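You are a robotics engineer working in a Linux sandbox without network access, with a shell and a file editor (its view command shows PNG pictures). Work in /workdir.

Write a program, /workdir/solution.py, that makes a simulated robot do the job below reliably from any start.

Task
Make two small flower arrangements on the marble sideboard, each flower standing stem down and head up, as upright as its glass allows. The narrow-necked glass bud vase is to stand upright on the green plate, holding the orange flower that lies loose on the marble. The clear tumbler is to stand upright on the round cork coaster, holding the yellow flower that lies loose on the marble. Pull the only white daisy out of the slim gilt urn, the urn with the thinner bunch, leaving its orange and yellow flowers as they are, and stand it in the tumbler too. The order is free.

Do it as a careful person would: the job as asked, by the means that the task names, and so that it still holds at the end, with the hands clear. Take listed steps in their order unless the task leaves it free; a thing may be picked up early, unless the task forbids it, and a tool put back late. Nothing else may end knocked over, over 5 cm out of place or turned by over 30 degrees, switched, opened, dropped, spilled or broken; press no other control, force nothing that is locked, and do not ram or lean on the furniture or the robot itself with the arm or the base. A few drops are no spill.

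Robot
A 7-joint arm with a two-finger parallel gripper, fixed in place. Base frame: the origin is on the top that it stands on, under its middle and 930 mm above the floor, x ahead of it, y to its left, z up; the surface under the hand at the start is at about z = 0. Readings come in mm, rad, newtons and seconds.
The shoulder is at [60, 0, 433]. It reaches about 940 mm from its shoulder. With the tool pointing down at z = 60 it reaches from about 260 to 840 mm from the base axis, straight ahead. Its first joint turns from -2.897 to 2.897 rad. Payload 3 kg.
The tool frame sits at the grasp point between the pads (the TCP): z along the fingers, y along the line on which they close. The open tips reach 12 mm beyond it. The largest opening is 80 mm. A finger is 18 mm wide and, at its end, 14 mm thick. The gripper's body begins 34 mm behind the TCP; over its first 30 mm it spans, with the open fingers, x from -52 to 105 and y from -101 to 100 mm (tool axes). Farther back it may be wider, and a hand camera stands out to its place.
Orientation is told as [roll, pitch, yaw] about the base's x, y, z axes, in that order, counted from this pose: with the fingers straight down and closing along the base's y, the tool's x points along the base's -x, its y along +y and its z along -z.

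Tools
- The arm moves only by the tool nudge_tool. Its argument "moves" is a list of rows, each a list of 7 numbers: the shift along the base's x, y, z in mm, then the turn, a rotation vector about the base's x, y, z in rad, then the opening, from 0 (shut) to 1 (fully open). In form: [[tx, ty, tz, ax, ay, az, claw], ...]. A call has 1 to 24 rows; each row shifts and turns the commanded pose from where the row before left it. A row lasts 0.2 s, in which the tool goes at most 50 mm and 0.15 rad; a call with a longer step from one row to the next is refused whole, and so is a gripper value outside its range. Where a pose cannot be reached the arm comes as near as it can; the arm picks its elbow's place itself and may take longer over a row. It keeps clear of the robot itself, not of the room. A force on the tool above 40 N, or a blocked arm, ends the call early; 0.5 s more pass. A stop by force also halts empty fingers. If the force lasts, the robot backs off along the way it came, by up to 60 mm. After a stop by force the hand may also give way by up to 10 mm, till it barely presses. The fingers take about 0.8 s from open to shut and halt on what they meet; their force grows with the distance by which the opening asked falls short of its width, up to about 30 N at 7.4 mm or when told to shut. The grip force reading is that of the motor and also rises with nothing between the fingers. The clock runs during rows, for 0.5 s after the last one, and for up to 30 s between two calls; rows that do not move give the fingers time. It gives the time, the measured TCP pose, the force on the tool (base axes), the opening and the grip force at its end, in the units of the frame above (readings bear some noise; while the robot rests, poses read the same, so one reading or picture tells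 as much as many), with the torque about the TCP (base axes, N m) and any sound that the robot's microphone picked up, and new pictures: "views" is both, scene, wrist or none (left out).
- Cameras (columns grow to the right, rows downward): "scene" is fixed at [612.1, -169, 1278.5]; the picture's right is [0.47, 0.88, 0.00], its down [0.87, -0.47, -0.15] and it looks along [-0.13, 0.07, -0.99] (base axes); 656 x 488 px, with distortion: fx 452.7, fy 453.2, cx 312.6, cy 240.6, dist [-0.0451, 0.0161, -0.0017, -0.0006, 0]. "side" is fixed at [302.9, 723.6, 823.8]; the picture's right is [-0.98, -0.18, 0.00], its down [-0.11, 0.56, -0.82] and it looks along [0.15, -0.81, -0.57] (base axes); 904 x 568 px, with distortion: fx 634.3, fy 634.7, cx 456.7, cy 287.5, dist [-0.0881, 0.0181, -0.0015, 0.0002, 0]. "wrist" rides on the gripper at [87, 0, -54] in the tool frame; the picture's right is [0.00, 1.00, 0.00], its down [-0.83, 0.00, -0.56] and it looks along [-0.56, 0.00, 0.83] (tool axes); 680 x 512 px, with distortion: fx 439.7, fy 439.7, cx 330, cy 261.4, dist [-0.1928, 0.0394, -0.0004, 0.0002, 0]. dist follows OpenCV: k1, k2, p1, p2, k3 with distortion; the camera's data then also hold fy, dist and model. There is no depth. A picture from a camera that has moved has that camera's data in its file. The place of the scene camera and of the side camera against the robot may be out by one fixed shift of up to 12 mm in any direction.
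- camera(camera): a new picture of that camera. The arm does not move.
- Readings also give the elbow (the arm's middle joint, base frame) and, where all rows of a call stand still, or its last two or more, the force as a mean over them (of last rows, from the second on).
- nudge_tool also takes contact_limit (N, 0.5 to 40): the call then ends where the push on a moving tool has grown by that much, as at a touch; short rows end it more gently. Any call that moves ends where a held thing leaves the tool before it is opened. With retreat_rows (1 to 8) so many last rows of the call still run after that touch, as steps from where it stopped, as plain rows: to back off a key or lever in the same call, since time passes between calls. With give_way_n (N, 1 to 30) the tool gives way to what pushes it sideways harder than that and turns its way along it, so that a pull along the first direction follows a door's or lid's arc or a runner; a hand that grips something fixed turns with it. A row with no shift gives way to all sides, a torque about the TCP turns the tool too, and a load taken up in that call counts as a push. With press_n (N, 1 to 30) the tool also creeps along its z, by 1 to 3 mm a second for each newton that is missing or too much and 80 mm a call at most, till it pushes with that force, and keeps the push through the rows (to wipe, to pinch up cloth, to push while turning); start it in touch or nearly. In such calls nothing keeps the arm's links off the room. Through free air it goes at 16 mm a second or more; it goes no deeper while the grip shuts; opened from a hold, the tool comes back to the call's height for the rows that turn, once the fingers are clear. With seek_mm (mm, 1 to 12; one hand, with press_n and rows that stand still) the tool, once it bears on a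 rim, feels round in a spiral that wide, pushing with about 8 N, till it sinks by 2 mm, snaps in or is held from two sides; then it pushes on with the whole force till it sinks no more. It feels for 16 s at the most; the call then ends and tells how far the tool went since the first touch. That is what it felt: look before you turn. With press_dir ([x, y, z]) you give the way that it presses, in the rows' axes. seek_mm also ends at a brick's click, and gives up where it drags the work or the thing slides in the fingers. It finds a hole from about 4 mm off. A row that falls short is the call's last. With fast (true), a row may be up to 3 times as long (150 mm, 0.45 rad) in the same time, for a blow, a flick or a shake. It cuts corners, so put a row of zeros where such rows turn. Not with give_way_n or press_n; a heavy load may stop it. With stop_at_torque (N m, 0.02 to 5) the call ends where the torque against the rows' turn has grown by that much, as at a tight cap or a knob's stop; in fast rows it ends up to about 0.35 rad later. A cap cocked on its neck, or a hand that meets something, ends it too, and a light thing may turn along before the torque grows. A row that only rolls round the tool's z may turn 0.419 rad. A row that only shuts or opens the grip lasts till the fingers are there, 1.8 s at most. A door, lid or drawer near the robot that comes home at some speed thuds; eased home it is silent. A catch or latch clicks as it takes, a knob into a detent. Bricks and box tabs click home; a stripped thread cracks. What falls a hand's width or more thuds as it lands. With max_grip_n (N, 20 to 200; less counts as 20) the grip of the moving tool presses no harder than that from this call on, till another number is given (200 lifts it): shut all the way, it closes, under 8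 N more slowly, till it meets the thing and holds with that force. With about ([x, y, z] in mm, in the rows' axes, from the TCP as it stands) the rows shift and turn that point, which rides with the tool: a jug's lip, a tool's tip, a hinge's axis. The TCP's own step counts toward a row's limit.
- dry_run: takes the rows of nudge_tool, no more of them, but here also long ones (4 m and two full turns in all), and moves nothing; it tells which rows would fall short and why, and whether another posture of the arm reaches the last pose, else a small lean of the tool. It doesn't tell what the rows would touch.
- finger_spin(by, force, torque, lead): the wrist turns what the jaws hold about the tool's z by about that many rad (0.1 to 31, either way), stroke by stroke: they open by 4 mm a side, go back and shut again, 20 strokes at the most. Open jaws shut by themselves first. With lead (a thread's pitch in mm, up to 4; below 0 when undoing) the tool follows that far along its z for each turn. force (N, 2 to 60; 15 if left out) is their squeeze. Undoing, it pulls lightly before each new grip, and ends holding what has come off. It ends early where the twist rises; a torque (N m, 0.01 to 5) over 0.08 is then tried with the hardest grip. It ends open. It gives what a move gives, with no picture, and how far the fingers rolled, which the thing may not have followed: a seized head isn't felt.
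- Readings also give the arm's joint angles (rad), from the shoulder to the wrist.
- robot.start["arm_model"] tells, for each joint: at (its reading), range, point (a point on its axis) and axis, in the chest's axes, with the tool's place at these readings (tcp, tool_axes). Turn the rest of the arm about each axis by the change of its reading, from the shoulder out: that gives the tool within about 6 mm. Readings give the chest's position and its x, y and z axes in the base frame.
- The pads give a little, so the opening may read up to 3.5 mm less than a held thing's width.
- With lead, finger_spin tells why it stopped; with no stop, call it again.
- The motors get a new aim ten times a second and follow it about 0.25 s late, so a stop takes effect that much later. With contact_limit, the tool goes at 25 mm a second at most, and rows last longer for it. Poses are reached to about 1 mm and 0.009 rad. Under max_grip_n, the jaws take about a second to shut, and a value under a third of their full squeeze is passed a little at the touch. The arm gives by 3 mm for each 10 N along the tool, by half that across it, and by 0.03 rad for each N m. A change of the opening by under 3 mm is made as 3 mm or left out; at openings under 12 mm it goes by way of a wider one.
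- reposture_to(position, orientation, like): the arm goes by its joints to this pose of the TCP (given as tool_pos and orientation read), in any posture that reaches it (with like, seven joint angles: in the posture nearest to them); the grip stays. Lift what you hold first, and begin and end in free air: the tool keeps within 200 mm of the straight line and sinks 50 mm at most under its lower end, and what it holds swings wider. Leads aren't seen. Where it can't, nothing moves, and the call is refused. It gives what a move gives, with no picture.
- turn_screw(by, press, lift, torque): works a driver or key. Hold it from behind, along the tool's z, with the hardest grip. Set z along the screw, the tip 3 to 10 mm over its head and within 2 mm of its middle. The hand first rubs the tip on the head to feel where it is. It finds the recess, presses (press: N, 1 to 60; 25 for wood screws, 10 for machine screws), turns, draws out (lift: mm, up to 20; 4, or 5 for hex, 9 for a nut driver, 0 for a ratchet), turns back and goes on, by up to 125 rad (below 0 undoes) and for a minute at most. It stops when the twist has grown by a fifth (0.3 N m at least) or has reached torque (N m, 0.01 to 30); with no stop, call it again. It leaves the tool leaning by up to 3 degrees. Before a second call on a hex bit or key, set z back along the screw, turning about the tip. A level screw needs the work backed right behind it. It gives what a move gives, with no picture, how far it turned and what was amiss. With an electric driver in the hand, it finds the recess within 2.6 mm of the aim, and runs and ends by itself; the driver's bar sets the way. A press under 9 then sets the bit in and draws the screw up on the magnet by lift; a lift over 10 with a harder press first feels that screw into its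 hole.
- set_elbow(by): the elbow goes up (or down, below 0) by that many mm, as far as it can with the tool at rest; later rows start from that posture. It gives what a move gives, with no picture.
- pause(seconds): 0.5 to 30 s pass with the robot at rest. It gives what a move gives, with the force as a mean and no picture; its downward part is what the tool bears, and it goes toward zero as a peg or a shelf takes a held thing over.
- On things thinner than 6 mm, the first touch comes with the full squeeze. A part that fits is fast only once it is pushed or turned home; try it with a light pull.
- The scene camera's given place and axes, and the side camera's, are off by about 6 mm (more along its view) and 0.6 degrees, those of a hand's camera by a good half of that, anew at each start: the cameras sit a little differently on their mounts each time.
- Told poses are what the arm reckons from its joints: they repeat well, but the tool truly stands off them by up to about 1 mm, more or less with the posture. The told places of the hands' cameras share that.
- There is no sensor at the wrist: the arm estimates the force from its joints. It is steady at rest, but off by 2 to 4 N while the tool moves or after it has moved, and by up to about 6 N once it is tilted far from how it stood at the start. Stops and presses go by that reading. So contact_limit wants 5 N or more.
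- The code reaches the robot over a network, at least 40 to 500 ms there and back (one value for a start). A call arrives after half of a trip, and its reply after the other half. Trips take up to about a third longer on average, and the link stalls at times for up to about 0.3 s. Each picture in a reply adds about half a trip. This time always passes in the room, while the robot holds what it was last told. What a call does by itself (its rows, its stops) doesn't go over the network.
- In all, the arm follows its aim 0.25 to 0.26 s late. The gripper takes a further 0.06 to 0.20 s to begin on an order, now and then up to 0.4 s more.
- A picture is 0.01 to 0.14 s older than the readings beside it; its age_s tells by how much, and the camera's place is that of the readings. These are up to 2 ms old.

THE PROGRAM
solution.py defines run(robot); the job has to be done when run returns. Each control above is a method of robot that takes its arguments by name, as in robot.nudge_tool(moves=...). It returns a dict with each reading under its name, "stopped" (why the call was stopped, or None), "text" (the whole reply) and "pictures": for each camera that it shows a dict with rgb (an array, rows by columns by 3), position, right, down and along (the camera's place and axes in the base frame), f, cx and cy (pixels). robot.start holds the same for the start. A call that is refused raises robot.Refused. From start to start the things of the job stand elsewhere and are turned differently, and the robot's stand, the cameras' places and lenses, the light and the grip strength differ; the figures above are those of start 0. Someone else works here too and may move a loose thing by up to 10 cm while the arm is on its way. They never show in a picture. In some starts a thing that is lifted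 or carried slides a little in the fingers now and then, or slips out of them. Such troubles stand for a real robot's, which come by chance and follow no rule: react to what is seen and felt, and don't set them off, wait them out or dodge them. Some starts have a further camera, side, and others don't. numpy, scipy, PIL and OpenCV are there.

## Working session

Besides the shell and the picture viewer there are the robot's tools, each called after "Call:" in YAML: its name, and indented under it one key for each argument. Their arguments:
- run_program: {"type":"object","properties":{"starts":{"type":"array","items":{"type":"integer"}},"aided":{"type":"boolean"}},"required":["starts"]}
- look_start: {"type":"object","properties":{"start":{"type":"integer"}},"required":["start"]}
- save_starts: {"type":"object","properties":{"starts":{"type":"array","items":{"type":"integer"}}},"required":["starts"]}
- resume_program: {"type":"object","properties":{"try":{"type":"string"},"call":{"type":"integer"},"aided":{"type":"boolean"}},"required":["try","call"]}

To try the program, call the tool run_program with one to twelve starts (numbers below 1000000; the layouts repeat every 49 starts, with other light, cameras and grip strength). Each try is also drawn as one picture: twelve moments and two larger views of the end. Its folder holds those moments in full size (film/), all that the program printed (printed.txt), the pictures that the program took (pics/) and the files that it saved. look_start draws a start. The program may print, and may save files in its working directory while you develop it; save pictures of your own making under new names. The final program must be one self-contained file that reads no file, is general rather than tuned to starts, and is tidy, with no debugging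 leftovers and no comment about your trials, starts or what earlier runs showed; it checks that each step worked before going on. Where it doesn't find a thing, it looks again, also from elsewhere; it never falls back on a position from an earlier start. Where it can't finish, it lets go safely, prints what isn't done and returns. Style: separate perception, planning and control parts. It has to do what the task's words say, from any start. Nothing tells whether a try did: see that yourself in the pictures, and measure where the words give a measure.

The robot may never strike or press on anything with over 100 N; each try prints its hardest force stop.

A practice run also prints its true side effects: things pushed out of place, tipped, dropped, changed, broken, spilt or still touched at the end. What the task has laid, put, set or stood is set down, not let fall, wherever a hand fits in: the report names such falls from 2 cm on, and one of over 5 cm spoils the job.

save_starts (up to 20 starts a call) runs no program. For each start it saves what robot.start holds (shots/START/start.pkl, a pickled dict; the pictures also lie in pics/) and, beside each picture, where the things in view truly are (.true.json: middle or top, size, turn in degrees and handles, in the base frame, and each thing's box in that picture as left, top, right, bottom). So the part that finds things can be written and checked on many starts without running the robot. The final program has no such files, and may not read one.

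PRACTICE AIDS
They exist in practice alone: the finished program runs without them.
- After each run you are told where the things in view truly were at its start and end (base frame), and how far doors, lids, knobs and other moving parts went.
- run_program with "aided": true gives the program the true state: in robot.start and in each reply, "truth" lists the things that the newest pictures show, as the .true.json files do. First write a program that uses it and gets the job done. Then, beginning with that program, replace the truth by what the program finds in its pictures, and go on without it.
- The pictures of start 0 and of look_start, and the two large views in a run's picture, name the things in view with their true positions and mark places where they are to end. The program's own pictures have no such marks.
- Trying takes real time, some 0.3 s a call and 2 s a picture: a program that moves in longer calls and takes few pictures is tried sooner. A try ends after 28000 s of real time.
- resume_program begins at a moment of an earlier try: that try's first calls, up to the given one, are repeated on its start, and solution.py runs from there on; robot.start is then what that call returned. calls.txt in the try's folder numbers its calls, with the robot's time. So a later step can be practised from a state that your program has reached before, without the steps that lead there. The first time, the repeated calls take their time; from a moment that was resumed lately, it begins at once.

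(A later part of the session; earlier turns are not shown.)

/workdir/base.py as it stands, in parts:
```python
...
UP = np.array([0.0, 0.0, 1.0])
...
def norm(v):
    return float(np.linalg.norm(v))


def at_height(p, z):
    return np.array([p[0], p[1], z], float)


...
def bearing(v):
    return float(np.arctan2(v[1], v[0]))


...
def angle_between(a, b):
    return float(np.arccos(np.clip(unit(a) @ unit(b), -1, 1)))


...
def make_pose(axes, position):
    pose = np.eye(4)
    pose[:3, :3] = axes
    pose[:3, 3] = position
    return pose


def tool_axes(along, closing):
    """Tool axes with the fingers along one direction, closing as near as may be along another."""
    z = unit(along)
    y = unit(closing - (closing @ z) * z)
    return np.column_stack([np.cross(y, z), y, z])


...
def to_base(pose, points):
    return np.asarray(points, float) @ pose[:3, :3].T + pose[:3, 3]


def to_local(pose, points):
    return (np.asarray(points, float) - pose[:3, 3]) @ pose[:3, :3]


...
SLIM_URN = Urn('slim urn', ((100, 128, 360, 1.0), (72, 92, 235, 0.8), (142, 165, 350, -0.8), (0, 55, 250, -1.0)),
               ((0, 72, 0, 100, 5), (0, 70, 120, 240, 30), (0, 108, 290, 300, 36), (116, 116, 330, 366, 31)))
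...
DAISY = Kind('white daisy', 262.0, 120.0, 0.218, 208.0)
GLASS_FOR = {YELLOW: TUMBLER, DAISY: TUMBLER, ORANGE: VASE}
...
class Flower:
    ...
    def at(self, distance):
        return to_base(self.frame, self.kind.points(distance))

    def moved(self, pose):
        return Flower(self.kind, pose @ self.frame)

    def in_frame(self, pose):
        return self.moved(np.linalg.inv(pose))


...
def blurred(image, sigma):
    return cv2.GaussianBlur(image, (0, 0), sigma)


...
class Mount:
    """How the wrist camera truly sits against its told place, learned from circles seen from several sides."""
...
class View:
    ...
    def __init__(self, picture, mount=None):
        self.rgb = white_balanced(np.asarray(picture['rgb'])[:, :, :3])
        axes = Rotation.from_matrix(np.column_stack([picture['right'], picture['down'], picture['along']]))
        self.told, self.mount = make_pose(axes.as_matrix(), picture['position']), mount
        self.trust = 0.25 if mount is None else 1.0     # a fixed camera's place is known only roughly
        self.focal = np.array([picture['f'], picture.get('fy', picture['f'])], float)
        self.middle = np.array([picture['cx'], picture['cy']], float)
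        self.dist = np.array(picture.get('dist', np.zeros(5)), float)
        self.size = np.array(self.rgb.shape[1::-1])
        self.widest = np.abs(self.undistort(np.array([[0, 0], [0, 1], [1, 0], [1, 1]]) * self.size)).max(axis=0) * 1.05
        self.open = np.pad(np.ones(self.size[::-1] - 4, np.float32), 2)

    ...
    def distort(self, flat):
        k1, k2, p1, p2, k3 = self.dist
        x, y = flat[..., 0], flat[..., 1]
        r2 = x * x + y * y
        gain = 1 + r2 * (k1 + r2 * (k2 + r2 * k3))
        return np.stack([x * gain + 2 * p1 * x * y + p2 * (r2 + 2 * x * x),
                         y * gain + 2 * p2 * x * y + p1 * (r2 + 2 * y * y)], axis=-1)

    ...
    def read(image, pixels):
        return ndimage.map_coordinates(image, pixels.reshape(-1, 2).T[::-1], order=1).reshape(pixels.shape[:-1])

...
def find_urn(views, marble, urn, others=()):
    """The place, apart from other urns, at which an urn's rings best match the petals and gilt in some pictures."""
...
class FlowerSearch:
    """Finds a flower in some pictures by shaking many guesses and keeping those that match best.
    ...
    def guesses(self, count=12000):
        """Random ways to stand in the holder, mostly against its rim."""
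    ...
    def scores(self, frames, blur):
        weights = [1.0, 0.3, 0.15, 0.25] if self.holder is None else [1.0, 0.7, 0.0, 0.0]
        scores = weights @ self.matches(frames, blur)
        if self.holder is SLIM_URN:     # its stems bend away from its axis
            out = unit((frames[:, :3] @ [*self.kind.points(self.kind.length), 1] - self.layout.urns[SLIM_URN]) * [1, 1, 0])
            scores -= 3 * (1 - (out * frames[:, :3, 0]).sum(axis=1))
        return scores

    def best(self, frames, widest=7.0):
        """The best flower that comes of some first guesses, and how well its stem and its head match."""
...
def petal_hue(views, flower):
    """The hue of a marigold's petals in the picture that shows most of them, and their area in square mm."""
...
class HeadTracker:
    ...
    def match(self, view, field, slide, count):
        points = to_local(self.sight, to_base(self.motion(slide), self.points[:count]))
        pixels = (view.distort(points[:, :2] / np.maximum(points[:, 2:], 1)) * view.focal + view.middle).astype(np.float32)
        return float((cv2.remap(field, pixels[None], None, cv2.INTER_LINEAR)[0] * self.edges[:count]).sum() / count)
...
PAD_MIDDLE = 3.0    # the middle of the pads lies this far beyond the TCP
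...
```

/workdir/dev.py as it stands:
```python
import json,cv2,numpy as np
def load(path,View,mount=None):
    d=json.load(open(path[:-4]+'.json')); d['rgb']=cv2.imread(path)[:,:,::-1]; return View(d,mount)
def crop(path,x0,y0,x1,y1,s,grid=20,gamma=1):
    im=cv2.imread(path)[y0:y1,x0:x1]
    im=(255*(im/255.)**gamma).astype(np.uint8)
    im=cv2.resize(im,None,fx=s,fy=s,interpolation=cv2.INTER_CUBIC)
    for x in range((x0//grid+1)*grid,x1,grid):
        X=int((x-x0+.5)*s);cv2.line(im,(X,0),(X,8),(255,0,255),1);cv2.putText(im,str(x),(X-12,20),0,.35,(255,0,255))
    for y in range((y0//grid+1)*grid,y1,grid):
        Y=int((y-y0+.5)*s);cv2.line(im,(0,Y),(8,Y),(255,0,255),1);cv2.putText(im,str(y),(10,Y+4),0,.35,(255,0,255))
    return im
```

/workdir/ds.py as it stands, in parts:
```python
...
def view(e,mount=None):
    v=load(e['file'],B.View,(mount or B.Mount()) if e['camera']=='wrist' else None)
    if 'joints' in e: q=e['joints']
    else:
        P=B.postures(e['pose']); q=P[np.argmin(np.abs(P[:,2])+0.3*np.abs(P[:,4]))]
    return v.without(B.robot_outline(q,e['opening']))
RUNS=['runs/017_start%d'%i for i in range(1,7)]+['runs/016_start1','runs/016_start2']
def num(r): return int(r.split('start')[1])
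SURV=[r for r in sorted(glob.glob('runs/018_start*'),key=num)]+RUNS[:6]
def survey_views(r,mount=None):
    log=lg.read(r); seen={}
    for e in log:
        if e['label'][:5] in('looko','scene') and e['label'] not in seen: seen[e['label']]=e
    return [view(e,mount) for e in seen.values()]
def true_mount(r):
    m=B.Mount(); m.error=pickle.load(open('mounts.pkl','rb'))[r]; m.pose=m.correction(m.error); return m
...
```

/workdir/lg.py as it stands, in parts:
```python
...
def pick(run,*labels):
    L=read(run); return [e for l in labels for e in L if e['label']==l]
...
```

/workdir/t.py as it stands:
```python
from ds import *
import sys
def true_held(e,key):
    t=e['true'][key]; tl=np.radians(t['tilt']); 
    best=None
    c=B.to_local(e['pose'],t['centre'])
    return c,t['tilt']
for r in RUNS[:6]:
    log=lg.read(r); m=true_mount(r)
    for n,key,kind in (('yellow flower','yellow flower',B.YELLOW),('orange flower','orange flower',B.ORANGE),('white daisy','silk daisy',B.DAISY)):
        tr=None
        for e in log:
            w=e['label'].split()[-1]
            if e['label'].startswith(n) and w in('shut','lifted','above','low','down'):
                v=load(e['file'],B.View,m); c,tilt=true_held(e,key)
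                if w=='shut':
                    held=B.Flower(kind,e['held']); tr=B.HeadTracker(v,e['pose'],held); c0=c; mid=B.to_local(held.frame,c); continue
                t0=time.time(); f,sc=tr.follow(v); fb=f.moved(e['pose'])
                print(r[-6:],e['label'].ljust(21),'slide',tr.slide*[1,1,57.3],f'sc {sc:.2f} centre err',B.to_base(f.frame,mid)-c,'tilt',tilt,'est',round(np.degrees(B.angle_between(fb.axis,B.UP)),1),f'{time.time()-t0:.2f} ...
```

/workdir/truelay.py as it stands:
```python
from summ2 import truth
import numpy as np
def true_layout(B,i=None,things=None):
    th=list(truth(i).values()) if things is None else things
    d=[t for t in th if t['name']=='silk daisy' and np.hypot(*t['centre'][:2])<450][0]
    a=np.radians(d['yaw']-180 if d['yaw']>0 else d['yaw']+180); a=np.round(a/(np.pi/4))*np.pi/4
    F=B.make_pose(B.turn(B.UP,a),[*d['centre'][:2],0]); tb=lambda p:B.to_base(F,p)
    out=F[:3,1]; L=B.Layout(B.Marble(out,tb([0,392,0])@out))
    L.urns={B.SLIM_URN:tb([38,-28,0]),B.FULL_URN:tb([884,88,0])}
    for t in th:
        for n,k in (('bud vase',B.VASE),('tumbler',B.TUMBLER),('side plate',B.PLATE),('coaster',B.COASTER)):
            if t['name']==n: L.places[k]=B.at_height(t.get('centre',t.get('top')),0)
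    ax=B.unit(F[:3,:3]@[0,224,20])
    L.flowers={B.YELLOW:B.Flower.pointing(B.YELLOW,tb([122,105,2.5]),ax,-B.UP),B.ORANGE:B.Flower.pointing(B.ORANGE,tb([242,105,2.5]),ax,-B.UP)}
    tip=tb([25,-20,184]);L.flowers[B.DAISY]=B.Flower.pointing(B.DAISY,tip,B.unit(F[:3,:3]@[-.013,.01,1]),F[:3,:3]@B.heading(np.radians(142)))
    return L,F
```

View /workdir/v/a.png

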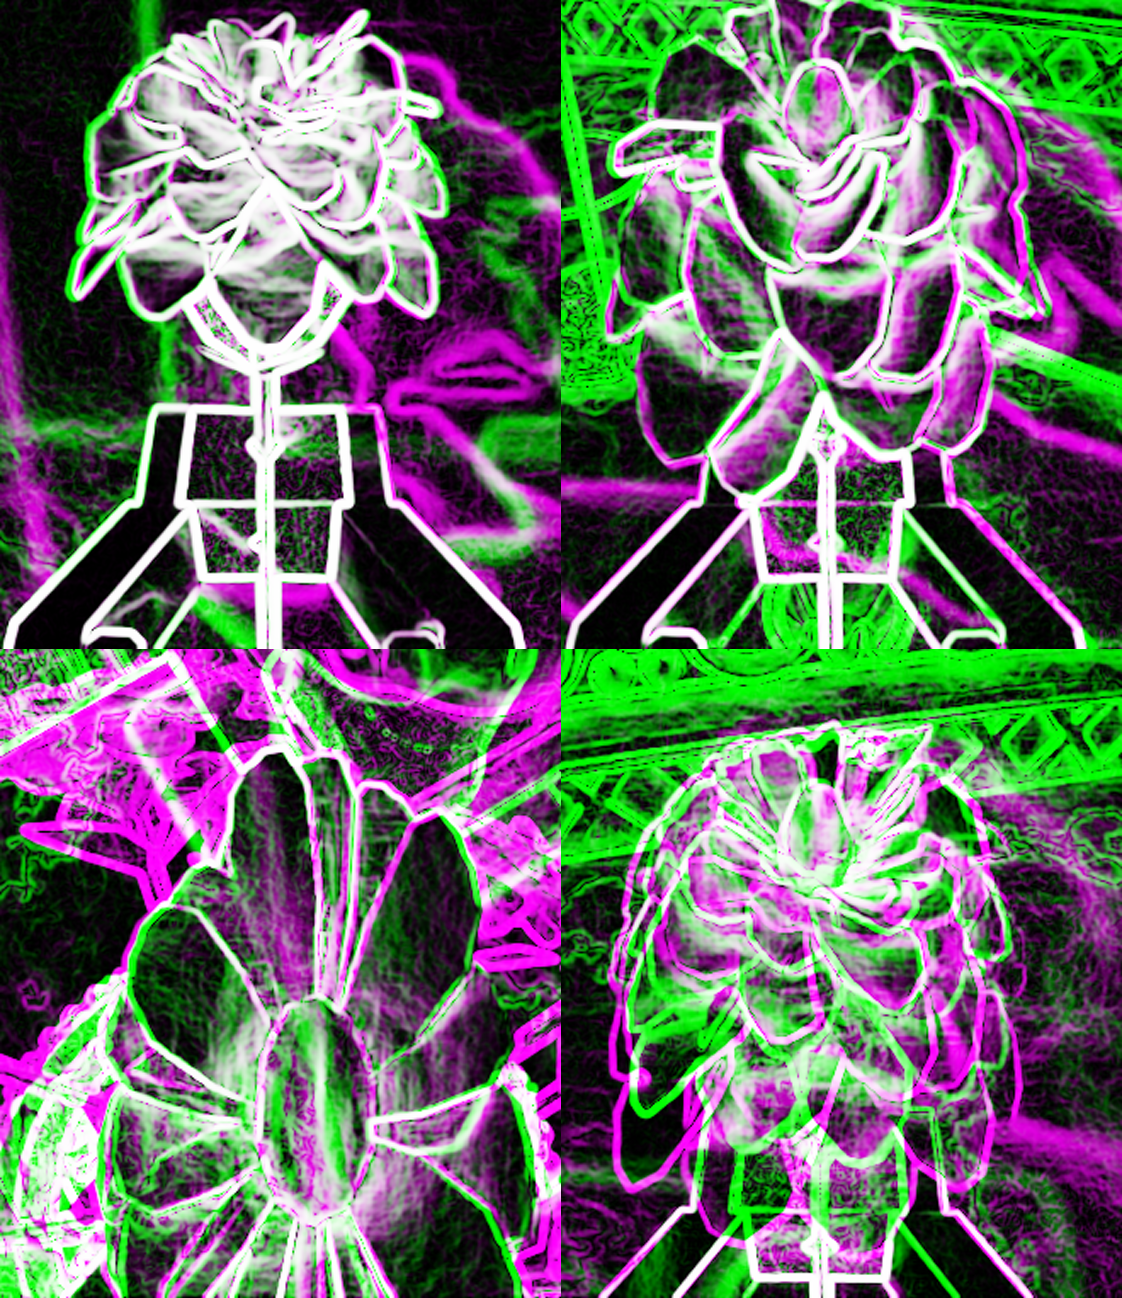

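```bash
cd /workdir; cat > src/26_held.py <<'E'
# =============================================================================
# Perception: a flower in the hand
# =============================================================================

def edge_field(view):
    """The edges of a picture, as vectors of twice their angle: the same whichever side is the lighter."""
    light = blurred(np.log(view.rgb[:, :, :2].mean(axis=2) + 0.05), 1.0)
    slope = cv2.Scharr(light, -1, 1, 0, scale=1 / 32) + 1j * cv2.Scharr(light, -1, 0, 1, scale=1 / 32)
    edges = slope ** 2 / (np.abs(slope) ** 2 + 0.015 ** 2)
    return np.dstack([edges.real, edges.imag]).astype(np.float32)


class HeadTracker:
    """Tells how a flower has slid between the pads since it was gripped, from the edges of its petals.

    A slide is a shift along the tool's x and z, then a turn about its y and z at the pads' middle.
    """

    DOME, DOME_SUNK = np.array([35.0, 21.0, 13.0]), 5.0     # half sizes of a head between the fingers
    LIKELY = np.array([4.0, 1.5, 0.12, 0.01])

    def __init__(self, view, pose, held):
        self.held, self.slide = held, np.zeros(4)
        dome = pose @ make_pose(tool_axes(held.upper_axis, np.array([0, 1.0, 0])), held.at(held.kind.length - self.DOME_SUNK))
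        edges = edge_field(view)
        colour = np.maximum(view.petal, view.marble * (held.kind is DAISY))
        pixels = np.argwhere((np.linalg.norm(edges, axis=2) > 0.6) & (blurred(colour, 1.5) > 0.25))[:, ::-1]
        eye, rays = to_local(dome, view.eye) / self.DOME, view.rays(pixels) @ dome[:3, :3] / self.DOME
        nearest = -(rays @ eye) / (rays ** 2).sum(axis=1)
        inside = 1 - ((eye + rays * nearest[:, None]) ** 2).sum(axis=1)
        depth = nearest - np.sqrt(np.maximum(inside, 0) / (rays ** 2).sum(axis=1))
        keep = np.random.default_rng(3).permutation(np.flatnonzero(inside > -0.1))[:1500]
        self.points = to_local(pose, to_base(dome, (eye + rays * depth[:, None])[keep] * self.DOME))
        self.edges = edges[pixels[keep, 1], pixels[keep, 0]]
        self.camera = np.linalg.inv(pose) @ view.pose

    @staticmethod
    def motions(slides):
        poses = np.tile(np.eye(4), (len(slides), 1, 1))
        poses[:, :3, :3] = Rotation.from_rotvec(slides[:, [2, 2, 3]] * [0, 1, 1]).as_matrix()
        poses[:, :3, 3] = slides[:, [0, 0, 1]] * [1, 0, 1] + (UP - poses[:, :3, 2]) * PAD_MIDDLE
        return poses

    def matches(self, view, edges, slides, count=1500):
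        poses = np.linalg.inv(self.camera) @ self.motions(slides)
        points = self.points[:count] @ poses[:, :3, :3].transpose(0, 2, 1) + poses[:, None, :3, 3]
        pixels = view.distort(points[..., :2] / np.maximum(points[..., 2:], 1)) * view.focal + view.middle
        return (cv2.remap(edges, pixels.astype(np.float32), None, cv2.INTER_LINEAR) * self.edges[:count]).sum(axis=(1, 2)) / count

    def follow(self, view):
        """The flower in the tool frame as a new picture shows it, and how well its edges match."""
        edges, random = edge_field(view), np.random.default_rng(4)
        slides = self.slide + np.vstack([np.zeros(4), random.normal(size=(3000, 4)) * self.LIKELY * 1.3])
        for blur in (5.0, 3.5, 2.5, 1.5, 1.0, 0.7, 0.5):
            scores = self.matches(view, blurred(edges, blur) - blurred(edges, 4 * blur + 4), slides, 500 if blur > 2 else 1500)
            scores *= 1 - 0.015 * ((slides / self.LIKELY) ** 2).sum(axis=1)
            kept = slides[np.argsort(-scores)[:int(2 + 3 * blur)]]
            shake = random.normal(size=(400, 4)) * random.random((400, 1)) * [0.2, 0.15, 0.008, 0.002] * blur
            shake[:, 1] += shake[:, 2] * 90 * random.random(400)
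            slides = np.vstack([kept, kept[random.integers(len(kept), size=400)] + shake])
        self.slide = slides[0]
        return self.held.moved(self.motions(slides[:1])[0]), float(self.matches(view, edges, slides[:1])[0])
E
cat src/[0-4]*.py > base.py; sed -i 's/tr.slide\*\[1,1,57.3\]/tr.slide*[1,1,57.3,57.3]/' t.py; python3 t.py | awk '{$1=substr($1,6);print}' | sed 's/ flower//; s/centre //; s/ 1500//' | grep -v " down "
```

```text
1 yellow lifted slide [ 0.3 -1.4 -0.9 -0.1] sc 0.55 err [ 0. 0.5 -2.3] tilt 85 est 86.1 0.38s
1 yellow above slide [ 0.2 -1.1 -0.7 -0.1] sc 0.39 err [-0.1 0.7 -2.6] tilt 10 est 11.4 0.33s
1 yellow low slide [ 0. -0.7 -0.5 -0.1] sc 0.42 err [-0.8 0.5 -1.4] tilt 11 est 11.6 0.32s
1 orange lifted slide [-0.3 1.2 0.6 0.1] sc 0.59 err [-0.2 0.7 1.3] tilt 85 est 84.3 0.37s
1 orange above slide [-0.2 1.4 -1.4 0. ] sc 0.42 err [-1.2 0.7 1.4] tilt 2 est 1.1 0.31s
1 orange low slide [-0.4 1.6 -1.2 0. ] sc 0.42 err [-0. 1.3 1.4] tilt 2 est 1.4 0.31s
1 white daisy lifted slide [-0.7 2.8 2.1 -0. ] sc 0.23 err [ 0.9 -0.2 4. ] tilt 1 est 1.1 0.30s
1 white daisy above slide [-0.7 2.7 2. 0. ] sc 0.20 err [ 0.6 -1.1 3.9] tilt 16 est 18.4 0.30s
1 white daisy low slide [-0.7 2.7 1.9 -0. ] sc 0.18 err [ 1. -0.7 2.9] tilt 16 est 18.3 0.29s
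2 yellow lifted slide [-0.4 0.4 -4.5 0.1] sc 0.41 err [-1.2 0.4 -1.6] tilt 89 est 89.2 0.29s
2 yellow above slide [-0.9 0.4 -7.1 -0.1] sc 0.21 err [-0.7 -1.7 -2.7] tilt 15 est 15.2 0.28s
2 yellow low slide [-0.9 0.8 -6.8 -0.1] sc 0.22 err [ 0. -2.2 -2.3] tilt 13 est 13.9 0.30s
2 orange lifted slide [0. 0. 0. 0.] sc 0.70 err [-0.6 1.1 0.2] tilt 85 est 85.0 0.29s
2 orange above slide [ 0.3 -0.5 -0.4 -0.1] sc 0.48 err [ 0.9 -2.2 -1.1] tilt 0 est 0.4 0.33s
2 orange low slide [ 0.3 -2.1 -1.6 -0.1] sc 0.45 err [ 1.1 -2.5 -3.2] tilt 0 est 1.6 0.29s
2 white daisy lifted slide [-0.3 0.1 -0.1 -0.1] sc 0.30 err [ 0.1 -0.9 -0.3] tilt 1 est 1.1 0.30s
2 white daisy above slide [ 0.1 0.4 0.4 -0.1] sc 0.24 err [ 1. -1. -0.7] tilt 16 est 16.9 0.30s
2 white daisy low slide [ 0.1 0.4 0.5 -0.1] sc 0.23 err [ 1.3 -0.7 -0.1] tilt 16 est 17.1 0.30s
3 yellow lifted slide [0. 0. 0. 0.] sc 0.71 err [-0.3 0.5 -0.4] tilt 85 est 84.9 0.33s
4 yellow lifted slide [ 0.3 -1.3 -0.6 0. ] sc 0.66 err [-0.8 -0.1 -2.2] tilt 85 est 85.3 0.29s
4 yellow above slide [ 0.1 -0.7 -0.3 -0. ] sc 0.52 err [-0.3 -1.3 -0.6] tilt 10 est 10.9 0.30s
4 yellow low slide [ 0.3 -1.3 -0.6 -0. ] sc 0.55 err [ 0.9 -1.8 -1.4] tilt 10 est 10.7 0.29s
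4 orange lifted slide [ 0.3 -1.7 -0.9 0. ] sc 0.63 err [ 0.1 0.1 -2.3] tilt 84 est 85.6 0.29s
4 orange above slide [ 0.1 -0.7 -0.4 -0. ] sc 0.39 err [-0.8 0.2 -1.8] tilt 0 est 0.5 0.30s
4 orange low slide [ 0.3 -1.4 -0.6 0. ] sc 0.40 err [-0.8 1.3 -2.3] tilt 0 est 0.6 0.35s
4 white daisy lifted slide [ 0.1 0.2 0.3 -0. ] sc 0.36 err [ 1. 0.1 -0.7] tilt 1 est 0.7 0.30s
4 white daisy above slide [ 0. 0.7 0.5 -0. ] sc 0.26 err [1.1 0.6 1.1] tilt 16 est 16.8 0.29s
4 white daisy low slide [ 0.2 0.4 0.5 -0.1] sc 0.27 err [2. 0.2 0.7] tilt 16 est 17.0 0.31s
5 yellow lifted slide [ 0.2 -0.8 -0.5 0. ] sc 0.61 err [ 0.3 0.8 -2.1] tilt 85 est 85.4 0.30s
5 yellow above slide [ 0.2 -1.2 -0.8 -0. ] sc 0.34 err [-0.9 0.7 -2.7] tilt 10 est 11.4 0.35s
5 yellow low slide [ 0. -0.1 -0. 0. ] sc 0.38 err [-1.2 0.2 -0.8] tilt 10 est 10.6 0.31s
5 orange lifted slide [0. 0. 0. 0.] sc 0.65 err [0.1 0.5 0.6] tilt 84 est 84.4 0.30s
5 orange above slide [-0.4 1.5 0.9 -0. ] sc 0.48 err [-0.9 0.7 2.3] tilt 0 est 1.1 0.31s
5 orange low slide [-0.4 1.6 1. -0. ] sc 0.49 err [-1.3 0.8 1.6] tilt 0 est 1.1 0.31s
5 white daisy lifted slide [-0.3 0.8 1. -0.2] sc 0.22 err [1.2 1.2 1. ] tilt 1 est 0.6 0.31s
5 white daisy above slide [ 0.1 -0.9 -1. -0.2] sc 0.18 err [-1.3 0.6 -3. ] tilt 16 est 15.5 0.31s
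5 white daisy low slide [-0.1 -0.2 -0.7 -0.1] sc 0.18 err [-1.5 -0.1 -2.5] tilt 16 est 15.7 0.32s
6 yellow lifted slide [0. 0. 0. 0.] sc 0.66 err [-0.7 0.1 -0.3] tilt 85 est 85.0 0.30s
6 yellow above slide [-2.5 2.1 -5.4 -0. ] sc 0.19 err [-0.3 -0.3 0.3] tilt 17 est 16.1 0.35s
6 yellow low slide [-2. 1. -5.7 -0.1] sc 0.20 err [ 0.6 -0.8 -1. ] tilt 13 est 13.1 0.31s
6 orange lifted slide [0. 0. 0. 0.] sc 0.67 err [-0.6 -0. -0.7] tilt 85 est 84.6 0.31s
6 orange above slide [0. 0. 0. 0.] sc 0.38 err [-0.2 0.2 -0.4] tilt 0 est 0.3 0.31s
6 orange low slide [0. 0. 0. 0.] sc 0.36 err [-0.8 -0.1 -0.1] tilt 0 est 0.2 0.31s
6 white daisy lifted slide [-0.2 -0.1 -0.1 -0. ] sc 0.16 err [-0. 0.1 -0.5] tilt 1 est 0.8 0.36s
6 white daisy above slide [ 0.2 0.2 0.2 -0. ] sc 0.25 err [1.1 0.3 0.6] tilt 16 est 16.8 0.31s
```

```bash
cd /workdir; python3 - <<'E'
s=open('src/26_held.py').read()
s=s.replace("""A slide is a shift along the tool's x and z, then a turn about its y and z at the pads' middle.""","""A slide is a shift along the tool's x and z, a turn about its y and z at the pads' middle,
    and the share by which the head has widened between the fingers.""")
s=s.replace("np.array([4.0, 1.5, 0.12, 0.01])","np.array([4.0, 1.2, 0.12, 0.005, 0.03])").replace("np.zeros(4)","np.zeros(5)").replace("(3000, 4)","(3000, 5)").replace("(400, 4)","(400, 5)").replace("[0.2, 0.15, 0.008, 0.002]","[0.2, 0.15, 0.008, 0.002, 0.01]")
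s=s.replace("""        points = self.points[:count] @""","""        poses[:, :3, 1] *= 1 + slides[:, 4:]
        points = self.points[:count] @""")
open('src/26_held.py','w').write(s)
E
cat src/[0-4]*.py > base.py; sed -i 's/tr.slide\*\[1,1,57.3,57.3\]/tr.slide*[1,1,57.3,57.3,100]/' t.py; python3 t.py | awk '{$1=substr($1,6);print}' | sed 's/ flower//; s/centre //; s/ 1500//' | grep -v " down " | grep -v lifted
```

```text
1 yellow above slide [-0.1 -0. -0.1 -0. 1.8] sc 0.40 err [-0.4 0.6 -0.8] tilt 10 est 10.7 0.31s
1 yellow low slide [-0. -0. -0. -0. 1.1] sc 0.42 err [-0.8 0.5 -0.2] tilt 11 est 11.1 0.31s
1 orange above slide [ 0.1 0.2 -2. -0. -2.4] sc 0.44 err [-0.8 0.8 -0.4] tilt 2 est 1.7 0.31s
1 orange low slide [ 0. 0.2 -1.9 -0. -2.5] sc 0.45 err [ 0.4 1.3 -0.7] tilt 2 est 2.1 0.37s
1 white daisy above slide [-0.1 0.4 0.4 -0.1 -3.4] sc 0.22 err [-0.5 -1. 0.1] tilt 16 est 16.8 0.32s
1 white daisy low slide [ 0.1 0.4 0.4 -0.1 -3.9] sc 0.21 err [ 0.2 -0.6 -0.7] tilt 16 est 16.8 0.32s
2 yellow above slide [-0.7 -0.2 -7.4 -0.1 -1. ] sc 0.21 err [-0.5 -1.8 -3.5] tilt 15 est 15.4 0.30s
2 yellow low slide [-0.5 -0.5 -7.4 -0.1 -1.6] sc 0.22 err [ 0.5 -2.2 -4.2] tilt 13 est 14.4 0.31s
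2 orange above slide [ 0.2 -0.4 -0.4 -0.1 0.4] sc 0.48 err [ 0.8 -2.1 -0.9] tilt 0 est 0.4 0.32s
2 orange low slide [-0.1 -0.2 -0.6 -0.2 3.1] sc 0.47 err [ 0.6 -2.5 -0.2] tilt 0 est 0.6 0.32s
2 white daisy above slide [ 0.1 0.3 0.3 -0.1 -0.3] sc 0.24 err [ 0.9 -1. -1. ] tilt 16 est 16.8 0.33s
2 white daisy low slide [ 0.1 0.3 0.4 -0.1 -0.3] sc 0.23 err [ 1.2 -0.7 -0.3] tilt 16 est 17.0 0.34s
4 yellow above slide [ 0. -0.1 -0.1 -0. 1.2] sc 0.52 err [-0.4 -1.3 0.2] tilt 10 est 10.9 0.32s
4 yellow low slide [ 0. -0.4 -0.2 -0. 1.4] sc 0.55 err [ 0.6 -1.8 0. ] tilt 10 est 10.6 0.31s
4 orange above slide [-0. -0. -0. -0. 1.4] sc 0.40 err [-0.9 0.2 -0.7] tilt 0 est 0.1 0.37s
4 orange low slide [ 0.1 -0.4 -0.1 -0. 2.2] sc 0.41 err [-1.1 1.3 -0.9] tilt 0 est 0.1 0.32s
4 white daisy above slide [ 0.1 0.2 0.1 0. -0.8] sc 0.26 err [0.9 0.6 0.3] tilt 16 est 16.5 0.32s
4 white daisy low slide [ 0.3 0.4 0.7 -0.1 0.2] sc 0.27 err [2.4 0.1 0.9] tilt 16 est 17.2 0.32s
5 yellow above slide [ 0. -0.1 -0. -0. 2.2] sc 0.36 err [-1.1 0.7 -0.8] tilt 10 est 10.6 0.32s
5 yellow low slide [-0. 0.1 0.1 0. 0.3] sc 0.38 err [-1.2 0.2 -0.6] tilt 10 est 10.5 0.33s
5 orange above slide [ 0. -0. -0. -0. -2.9] sc 0.52 err [-0.5 0.7 -0.2] tilt 0 est 0.2 0.38s
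5 orange low slide [-0. -0.1 -0. -0. -3. ] sc 0.53 err [-0.9 0.8 -1.1] tilt 0 est 0.2 0.33s
5 white daisy above slide [ 0.4 -1.1 -1. -0.1 -1. ] sc 0.18 err [-1. 0.6 -3.3] tilt 16 est 15.4 0.32s
5 white daisy low slide [-0.1 -0.2 -0.8 -0.1 0.4] sc 0.18 err [-1.7 -0.1 -2.5] tilt 16 est 15.6 0.32s
6 yellow above slide [-1.9 0.8 -5.7 0. -3.1] sc 0.20 err [ 0.3 -0.4 -1.3] tilt 17 est 16.4 0.33s
6 yellow low slide [-1.8 0.4 -5.9 -0. -1.6] sc 0.21 err [ 0.8 -0.9 -1.8] tilt 13 est 13.3 0.32s
6 orange above slide [0. 0. 0. 0. 0.] sc 0.38 err [-0.2 0.2 -0.4] tilt 0 est 0.3 0.38s
6 orange low slide [-0. 0.1 0. -0. -0.6] sc 0.37 err [-0.8 -0.1 -0.1] tilt 0 est 0.2 0.33s
6 white daisy above slide [ 0.1 0.3 0.3 -0. 0.1] sc 0.25 err [1. 0.3 0.7] tilt 16 est 16.8 0.34s
```

```bash
cd /workdir; cat > t.py <<'E'
from ds import *
import copy
KEY={B.YELLOW:'yellow flower',B.ORANGE:'orange flower',B.DAISY:'silk daisy'}
NAMES={'bud vase':B.VASE,'tumbler':B.TUMBLER,'side plate':B.PLATE,'coaster':B.COASTER}
for r in RUNS:
    log=lg.read(r); m=true_mount(r) if r in pickle.load(open('mounts.pkl','rb')) else B.Mount(); L,F=true_layout(B,num(r))
    for n in ('yellow flower','white daisy','orange flower'):
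        es=lg.pick(r,n+' check0',n+' check1')[:2]
        if len(es)<2: continue
        T=es[-1]['true']
        for k,th in NAMES.items():
            c=np.array(T[k].get('centre',T[k].get('top')),float); L.places[th]=B.at_height(c,6 if th in B.SUPPORT else 0)
        vs=[view(e,m) for e in es]; known=[]
        for kind in ([B.ORANGE] if n[0]=='o' else [B.DAISY,B.YELLOW]):
            g=B.GLASS_FOR[kind]; t0=time.time()
            s=B.FlowerSearch(vs,L,kind,g,L.places[g]+B.UP*150,known)
            f,st,hd=s.best(s.guesses()); t=T[KEY[kind]]
            if hd>0.3: known.append(f)
            print(r[5:],n[:6],kind.name[:6],f's {st:.2f} h {hd:.2f} tilt {np.degrees(B.angle_between(f.axis,B.UP)):.1f} true {t["tilt"]} tip',f.tip-L.places[g],'mid',f.at(114.5 if kind is not B.DAISY else 135)-t['centre'],B.petal_hue(vs,f)[0].__round__(1),f'{time.time()-t0:.1f}s')
E
python3 t.py
```

```text
017_start1 yellow white  s 0.64 h 0.00 tilt 1.8 true 1 tip [ 14.9 -27.2  12. ] mid [ 472.6  -27.6 -166.4] 43.8 0.4s
017_start1 yellow yellow s 0.84 h 0.94 tilt 4.2 true 5 tip [ 14.2 -24.   12. ] mid [1.  1.2 0.2] 42.1 0.4s
017_start1 white  white  s 0.76 h 0.58 tilt 10.6 true 10 tip [-6.4 18.4 12. ] mid [-4.3 26.8 -5.1] 42.3 0.4s
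017_start1 white  yellow s 0.84 h 0.58 tilt 4.5 true 5 tip [ 14.4 -23.6  12. ] mid [1.3 0.7 0.1] 41.9 0.4s
017_start1 orange orange s 0.81 h 0.96 tilt 4.3 true 4 tip [-4.2  4.1 12. ] mid [ 0.4 -0.3 -0.8] 36.7 0.4s
017_start2 yellow white  s 0.60 h 0.00 tilt 37.2 true 1 tip [17.8 25.1 12. ] mid [ 298.8 -371.5 -195.6] 41.5 0.4s
017_start2 yellow yellow s 0.68 h 0.77 tilt 37.6 true 40 tip [13.9 20.3 12. ] mid [ 1.  -4.4  0.7] 41.7 0.5s
017_start2 white  white  s 0.69 h 0.61 tilt 10.2 true 11 tip [10.9 14.9 12. ] mid [17.9 18.4 -4.9] 42.3 0.4s
017_start2 white  yellow s 0.71 h 0.70 tilt 38.5 true 39 tip [21.2 18.9 12. ] mid [ 1.6 -4.1 -0.4] 41.5 0.4s
017_start2 orange orange s 0.75 h 0.97 tilt 2.9 true 3 tip [-0.  -3.8 12. ] mid [ 2.8 -3.7 -0.6] 37.6 0.4s
017_start4 yellow white  s 0.07 h 0.50 tilt 15.1 true 1 tip [29.3  6.4 12. ] mid [ 709.8   89.7 -170.5] 43.7 0.4s
017_start4 yellow yellow s 0.00 h 0.90 tilt 44.4 true 85 tip [-24.3 -19.3  12. ] mid [277.2  35.1  86.8] 41.1 0.4s
017_start4 white  white  s 0.76 h 0.80 tilt 10.6 true 10 tip [-10.9  12.2  12. ] mid [-14.3  19.4  -5.1] 39.9 0.4s
017_start4 white  yellow s 0.02 h 0.88 tilt 50.4 true 85 tip [-31.  -1.  12.] mid [283.8  33.7  78. ] 43.5 0.4s
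017_start4 orange orange s 0.79 h 0.96 tilt 2.5 true 2 tip [ 4.2 -0.8 12. ] mid [ 1.3 -0.9 -0.6] 38.7 0.4s
017_start5 yellow white  s 0.63 h 0.00 tilt 9.6 true 1 tip [ -8.7 -20.1  12. ] mid [ 257.5 -294.6 -167.7] 41.7 0.4s
017_start5 yellow yellow s 0.84 h 0.93 tilt 4.6 true 5 tip [-13.5 -23.4  12. ] mid [1.  0.7 0.1] 42.0 0.5s
017_start5 white  white  s 0.64 h 0.53 tilt 11.1 true 10 tip [11.6 13.1 12. ] mid [19.9 17.7 -5.2] 42.1 0.4s
017_start5 white  yellow s 0.84 h 0.54 tilt 4.9 true 5 tip [-13.7 -23.2  12. ] mid [0.3 0.4 0.1] 42.1 0.4s
017_start5 orange orange s 0.78 h 0.96 tilt 1.8 true 2 tip [-0.4 -0.1 12. ] mid [ 0.   0.2 -0.6] 37.5 0.5s
017_start6 yellow white  s 0.59 h 0.00 tilt 36.6 true 1 tip [ 8.2 29.9 12. ] mid [ 409.8   32.6 -194.8] 42.3 0.4s
017_start6 yellow yellow s 0.57 h 0.72 tilt 39.3 true 43 tip [ 8.3 29.9 12. ] mid [ 1.8  3.7 -4.4] 42.1 0.4s
017_start6 orange orange s 0.81 h 0.98 tilt 2.1 true 2 tip [-1.6  0.9 12. ] mid [ 0.5  0.2 -0.6] 37.9 0.5s
016_start1 yellow white  s 0.69 h 0.00 tilt 36.5 true 46 tip [20.9 22.9 12. ] mid [-112.7   17.4   17.6] 37.6 0.4s
016_start1 yellow yellow s 0.75 h 0.80 tilt 38.5 true 40 tip [20.8 22.9 12. ] mid [ 1.2  0.9 -1.4] 40.9 0.5s
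016_start1 white  white  s 0.81 h 0.51 tilt 9.1 true 9 tip [12.4 17.6 12. ] mid [15.9 22.5 -3.5] 41.0 0.4s
016_start1 white  yellow s 0.24 h 0.00 tilt 36.4 true 85 tip [-27.1 -15.   12. ] mid [ 331.3 -168.8   97.1] 0.0 0.4s
016_start1 orange orange s 0.55 h 0.61 tilt 12.3 true 11 tip [  0.8 -23.3  12. ] mid [ 11.9 -14.4  10.9] 37.2 0.5s
016_start2 yellow white  s 0.48 h 0.00 tilt 36.9 true 48 tip [ -6.4 -22.3  12. ] mid [-98.1  22.   34.1] 34.9 0.4s
016_start2 yellow yellow s 0.45 h 0.55 tilt 41.3 true 46 tip [  6.1 -28.5  12. ] mid [-0.8 -0.1 -0. ] 44.7 0.5s
016_start2 white  white  s 0.69 h 0.66 tilt 9.4 true 10 tip [18.5  6.5 12. ] mid [25.2  7.5 -3.6] 42.4 0.4s
016_start2 white  yellow s 0.29 h 0.00 tilt 37.6 true 85 tip [-24.3 -19.3  12. ] mid [  88.1 -346.    95.7] 0.0 0.4s
016_start2 orange orange s 0.73 h 0.95 tilt 2.5 true 3 tip [-1.  -0.2 12. ] mid [ 1.7 -0.  -0.6] 37.7 0.5s
```

```bash
cd /workdir; python3 - <<'E'
s=open('src/24_flowers.py').read()
s=s.replace("""        weights = [1.0, 0.3, 0.15, 0.25] if self.holder is None else [1.0, 0.7, 0.0, 0.0]
""","""        weights = [1.0, 0.3, 0.15, 0.25] if self.holder is None else [1.0, 2.0 if self.holder is SLIM_URN else 0.7, 0.0, 0.0]
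""")
open('src/24_flowers.py','w').write(s)
E
cat src/[0-4]*.py > base.py; cat > t.py <<'E'
from ds import *
import copy,sys
for r in SURV:
    i=num(r); L,F=true_layout(B,i); vs=survey_views(r)
    t0=time.time(); LL=copy.copy(L); LL.flowers={}; LL.urns={B.SLIM_URN:B.find_urn(vs,L.marble,B.SLIM_URN)}
    s=B.FlowerSearch(vs,LL,B.DAISY,B.SLIM_URN,LL.urns[B.SLIM_URN]+B.UP*400)
    f,st,hd=s.best(s.guesses()); f=f.in_frame(F)
    print(i,f's {st:.2f} h {hd:.2f} disc',f.at(267),'az',round(np.degrees(B.bearing(f.frame[:3,0]))),[len(v.discs) for v in vs],f'{time.time()-t0:.1f}s',flush=True)
for r in RUNS:
    es=lg.pick(r,'white daisy look0','white daisy look1','white daisy approach')[:3]
    if len(es)<3: continue
    L,F=true_layout(B,num(r)); m=true_mount(r) if r in pickle.load(open('mounts.pkl','rb')) else B.Mount()
    for sel in ((0,),(0,1),(0,1,2),(1,2)):
        vs=[view(es[k],m) for k in sel]
        s=B.FlowerSearch(vs,L,B.DAISY,B.SLIM_URN,L.urns[B.SLIM_URN]+B.UP*400)
        f,st,hd=s.best(s.guesses()); f=f.in_frame(F)
        print(r[5:],sel,f's {st:.2f} h {hd:.2f} disc',f.at(267),'grip',f.at(218),'az',round(np.degrees(B.bearing(f.frame[:3,0]))))
E
python3 t.py
```

```text
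0 s 0.17 h 0.54 disc [ -8.3  -1.2 447. ] az 140 [2, 1, 4, 2, 1] 1.1s
7 s 0.29 h 0.45 disc [  6.9   1.  447. ] az 134 [4, 2, 2, 1, 2] 1.0s
10 s -0.08 h 0.66 disc [ -4.1   1.8 447. ] az 140 [4, 4, 2, 1, 4] 0.9s
13 s 0.12 h 0.53 disc [ -3.8   7.3 447. ] az 133 [4, 2, 3, 2, 2] 1.0s
14 s 0.08 h 0.45 disc [ -4.6  14.  447. ] az 133 [4, 1, 2, 1, 1] 1.0s
17 s 0.07 h 0.53 disc [ -6.6   0.3 447. ] az 136 [3, 3, 4, 2, 3] 1.0s
21 s 0.08 h 0.28 disc [-24.6   1.8 447. ] az 149 [2, 3, 2, 1, 4] 1.0s
26 s 0.05 h 0.28 disc [  9.5  11.6 447. ] az 125 [4, 3, 2, 1, 4] 1.0s
34 s 0.09 h 0.60 disc [ -1.6   3.1 447. ] az 137 [4, 3, 3, 2, 2] 1.0s
42 s 0.23 h 0.57 disc [ -4.2   0.6 447. ] az 135 [5, 5, 2, 2, 5] 1.0s
45 s -0.01 h 0.53 disc [ -6.    1.8 447. ] az 133 [4, 1, 1, 2, 1] 1.0s
52 s 0.13 h 0.53 disc [ -4.3   2.4 447. ] az 136 [4, 6, 3, 2, 5] 1.0s
1 s -0.01 h 0.61 disc [ -1.9   4.9 447. ] az 144 [2, 2, 5, 2] 0.8s
2 s 0.07 h 0.29 disc [  0.9  22.9 447. ] az 129 [4, 2, 2, 1] 0.8s
3 s 0.17 h 0.60 disc [ -6.1   4.6 447. ] az 134 [3, 4, 3, 2] 0.8s
4 s 0.10 h 0.61 disc [ -1.4   4.8 447. ] az 120 [6, 2, 2, 2] 0.9s
5 s 0.02 h 0.29 disc [-10.3  15.  447. ] az 122 [4, 4, 2, 1] 0.8s
6 s -0.05 h 0.69 disc [ -8.    2.4 447. ] az 144 [2, 2, 5, 2] 0.9s
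017_start1 (0,) s 0.67 h 1.00 disc [ -4.7   2.1 447. ] grip [  4.7  -4.2 399.3] az 146
017_start1 (0, 1) s 0.72 h 0.84 disc [ -4.3   2.5 447. ] grip [  4.6  -4.5 399.3] az 142
017_start1 (0, 1, 2) s 0.58 h 0.77 disc [ -4.3   2.5 447. ] grip [  4.6  -4.5 399.3] az 142
017_start1 (1, 2) s 0.57 h 0.83 disc [ -1.4   3.5 447. ] grip [  7.   -4.3 399.3] az 137
017_start2 (0,) s 0.52 h 1.00 disc [ -3.1   2.  447. ] grip [  5.2  -5.7 399.3] az 137
017_start2 (0, 1) s 0.62 h 0.97 disc [ -3.    1.6 447. ] grip [  5.1  -6.4 399.3] az 136
017_start2 (0, 1, 2) s 0.55 h 0.88 disc [ -3.    1.6 447. ] grip [  5.4  -6.1 399.3] az 138
017_start2 (1, 2) s 0.59 h 0.83 disc [ -2.9   1.1 447. ] grip [  5.6  -6.5 399.3] az 138
017_start4 (0,) s 0.73 h 1.00 disc [ -4.3   2.3 447. ] grip [  3.8  -5.8 399.3] az 135
017_start4 (0, 1) s 0.77 h 0.99 disc [ -4.2   2.5 447. ] grip [  4.   -5.5 399.3] az 136
017_start4 (0, 1, 2) s 0.66 h 0.90 disc [ -4.2   2.4 447. ] grip [  4.   -5.5 399.3] az 136
017_start4 (1, 2) s 0.61 h 0.84 disc [ -3.6   1.  447. ] grip [  5.2  -6.2 399.3] az 141
017_start5 (0,) s 0.59 h 1.00 disc [ -6.3   1.9 447. ] grip [  2.8  -5.  399.3] az 143
017_start5 (0, 1) s 0.64 h 0.80 disc [ -6.    2.3 447. ] grip [  2.8  -4.8 399.3] az 141
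017_start5 (0, 1, 2) s 0.52 h 0.72 disc [ -6.    2.3 447. ] grip [  2.8  -4.9 399.3] az 141
017_start5 (1, 2) s 0.47 h 0.83 disc [ -2.6   4.3 447. ] grip [  5.4  -3.8 399.3] az 135
017_start6 (0,) s 0.38 h 1.00 disc [ -3.8   3.4 447. ] grip [  4.4  -4.4 399.3] az 137
017_start6 (0, 1) s 0.59 h 0.99 disc [ -3.8   3.3 447. ] grip [  4.5  -4.5 399.3] az 137
017_start6 (0, 1, 2) s 0.42 h 0.90 disc [ -3.8   3.2 447. ] grip [  4.6  -4.5 399.3] az 137
017_start6 (1, 2) s 0.45 h 0.83 disc [ -3.3   3.1 447. ] grip [  5.1  -4.6 399.3] az 138
016_start1 (0,) s 0.70 h 1.00 disc [ -4.4   2.3 447. ] grip [  5.1  -4.1 399.3] az 146
016_start1 (0, 1) s 0.74 h 0.86 disc [ -3.9   2.6 447. ] grip [  4.9  -4.5 399.3] az 141
016_start1 (0, 1, 2) s 0.59 h 0.78 disc [ -4.    2.6 447. ] grip [  4.9  -4.5 399.3] az 141
016_start1 (1, 2) s 0.58 h 0.83 disc [ -1.1   3.3 447. ] grip [  7.2  -4.4 399.3] az 137
016_start2 (0,) s 0.56 h 1.00 disc [ -3.5   2.1 447. ] grip [  4.8  -5.7 399.3] az 137
016_start2 (0, 1) s 0.63 h 0.95 disc [ -3.4   1.6 447. ] grip [  4.7  -6.4 399.3] az 135
016_start2 (0, 1, 2) s 0.56 h 0.87 disc [ -3.4   1.6 447. ] grip [  5.   -6.1 399.3] az 137
016_start2 (1, 2) s 0.59 h 0.83 disc [ -3.4   0.9 447. ] grip [  5.1  -6.6 399.3] az 139
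```

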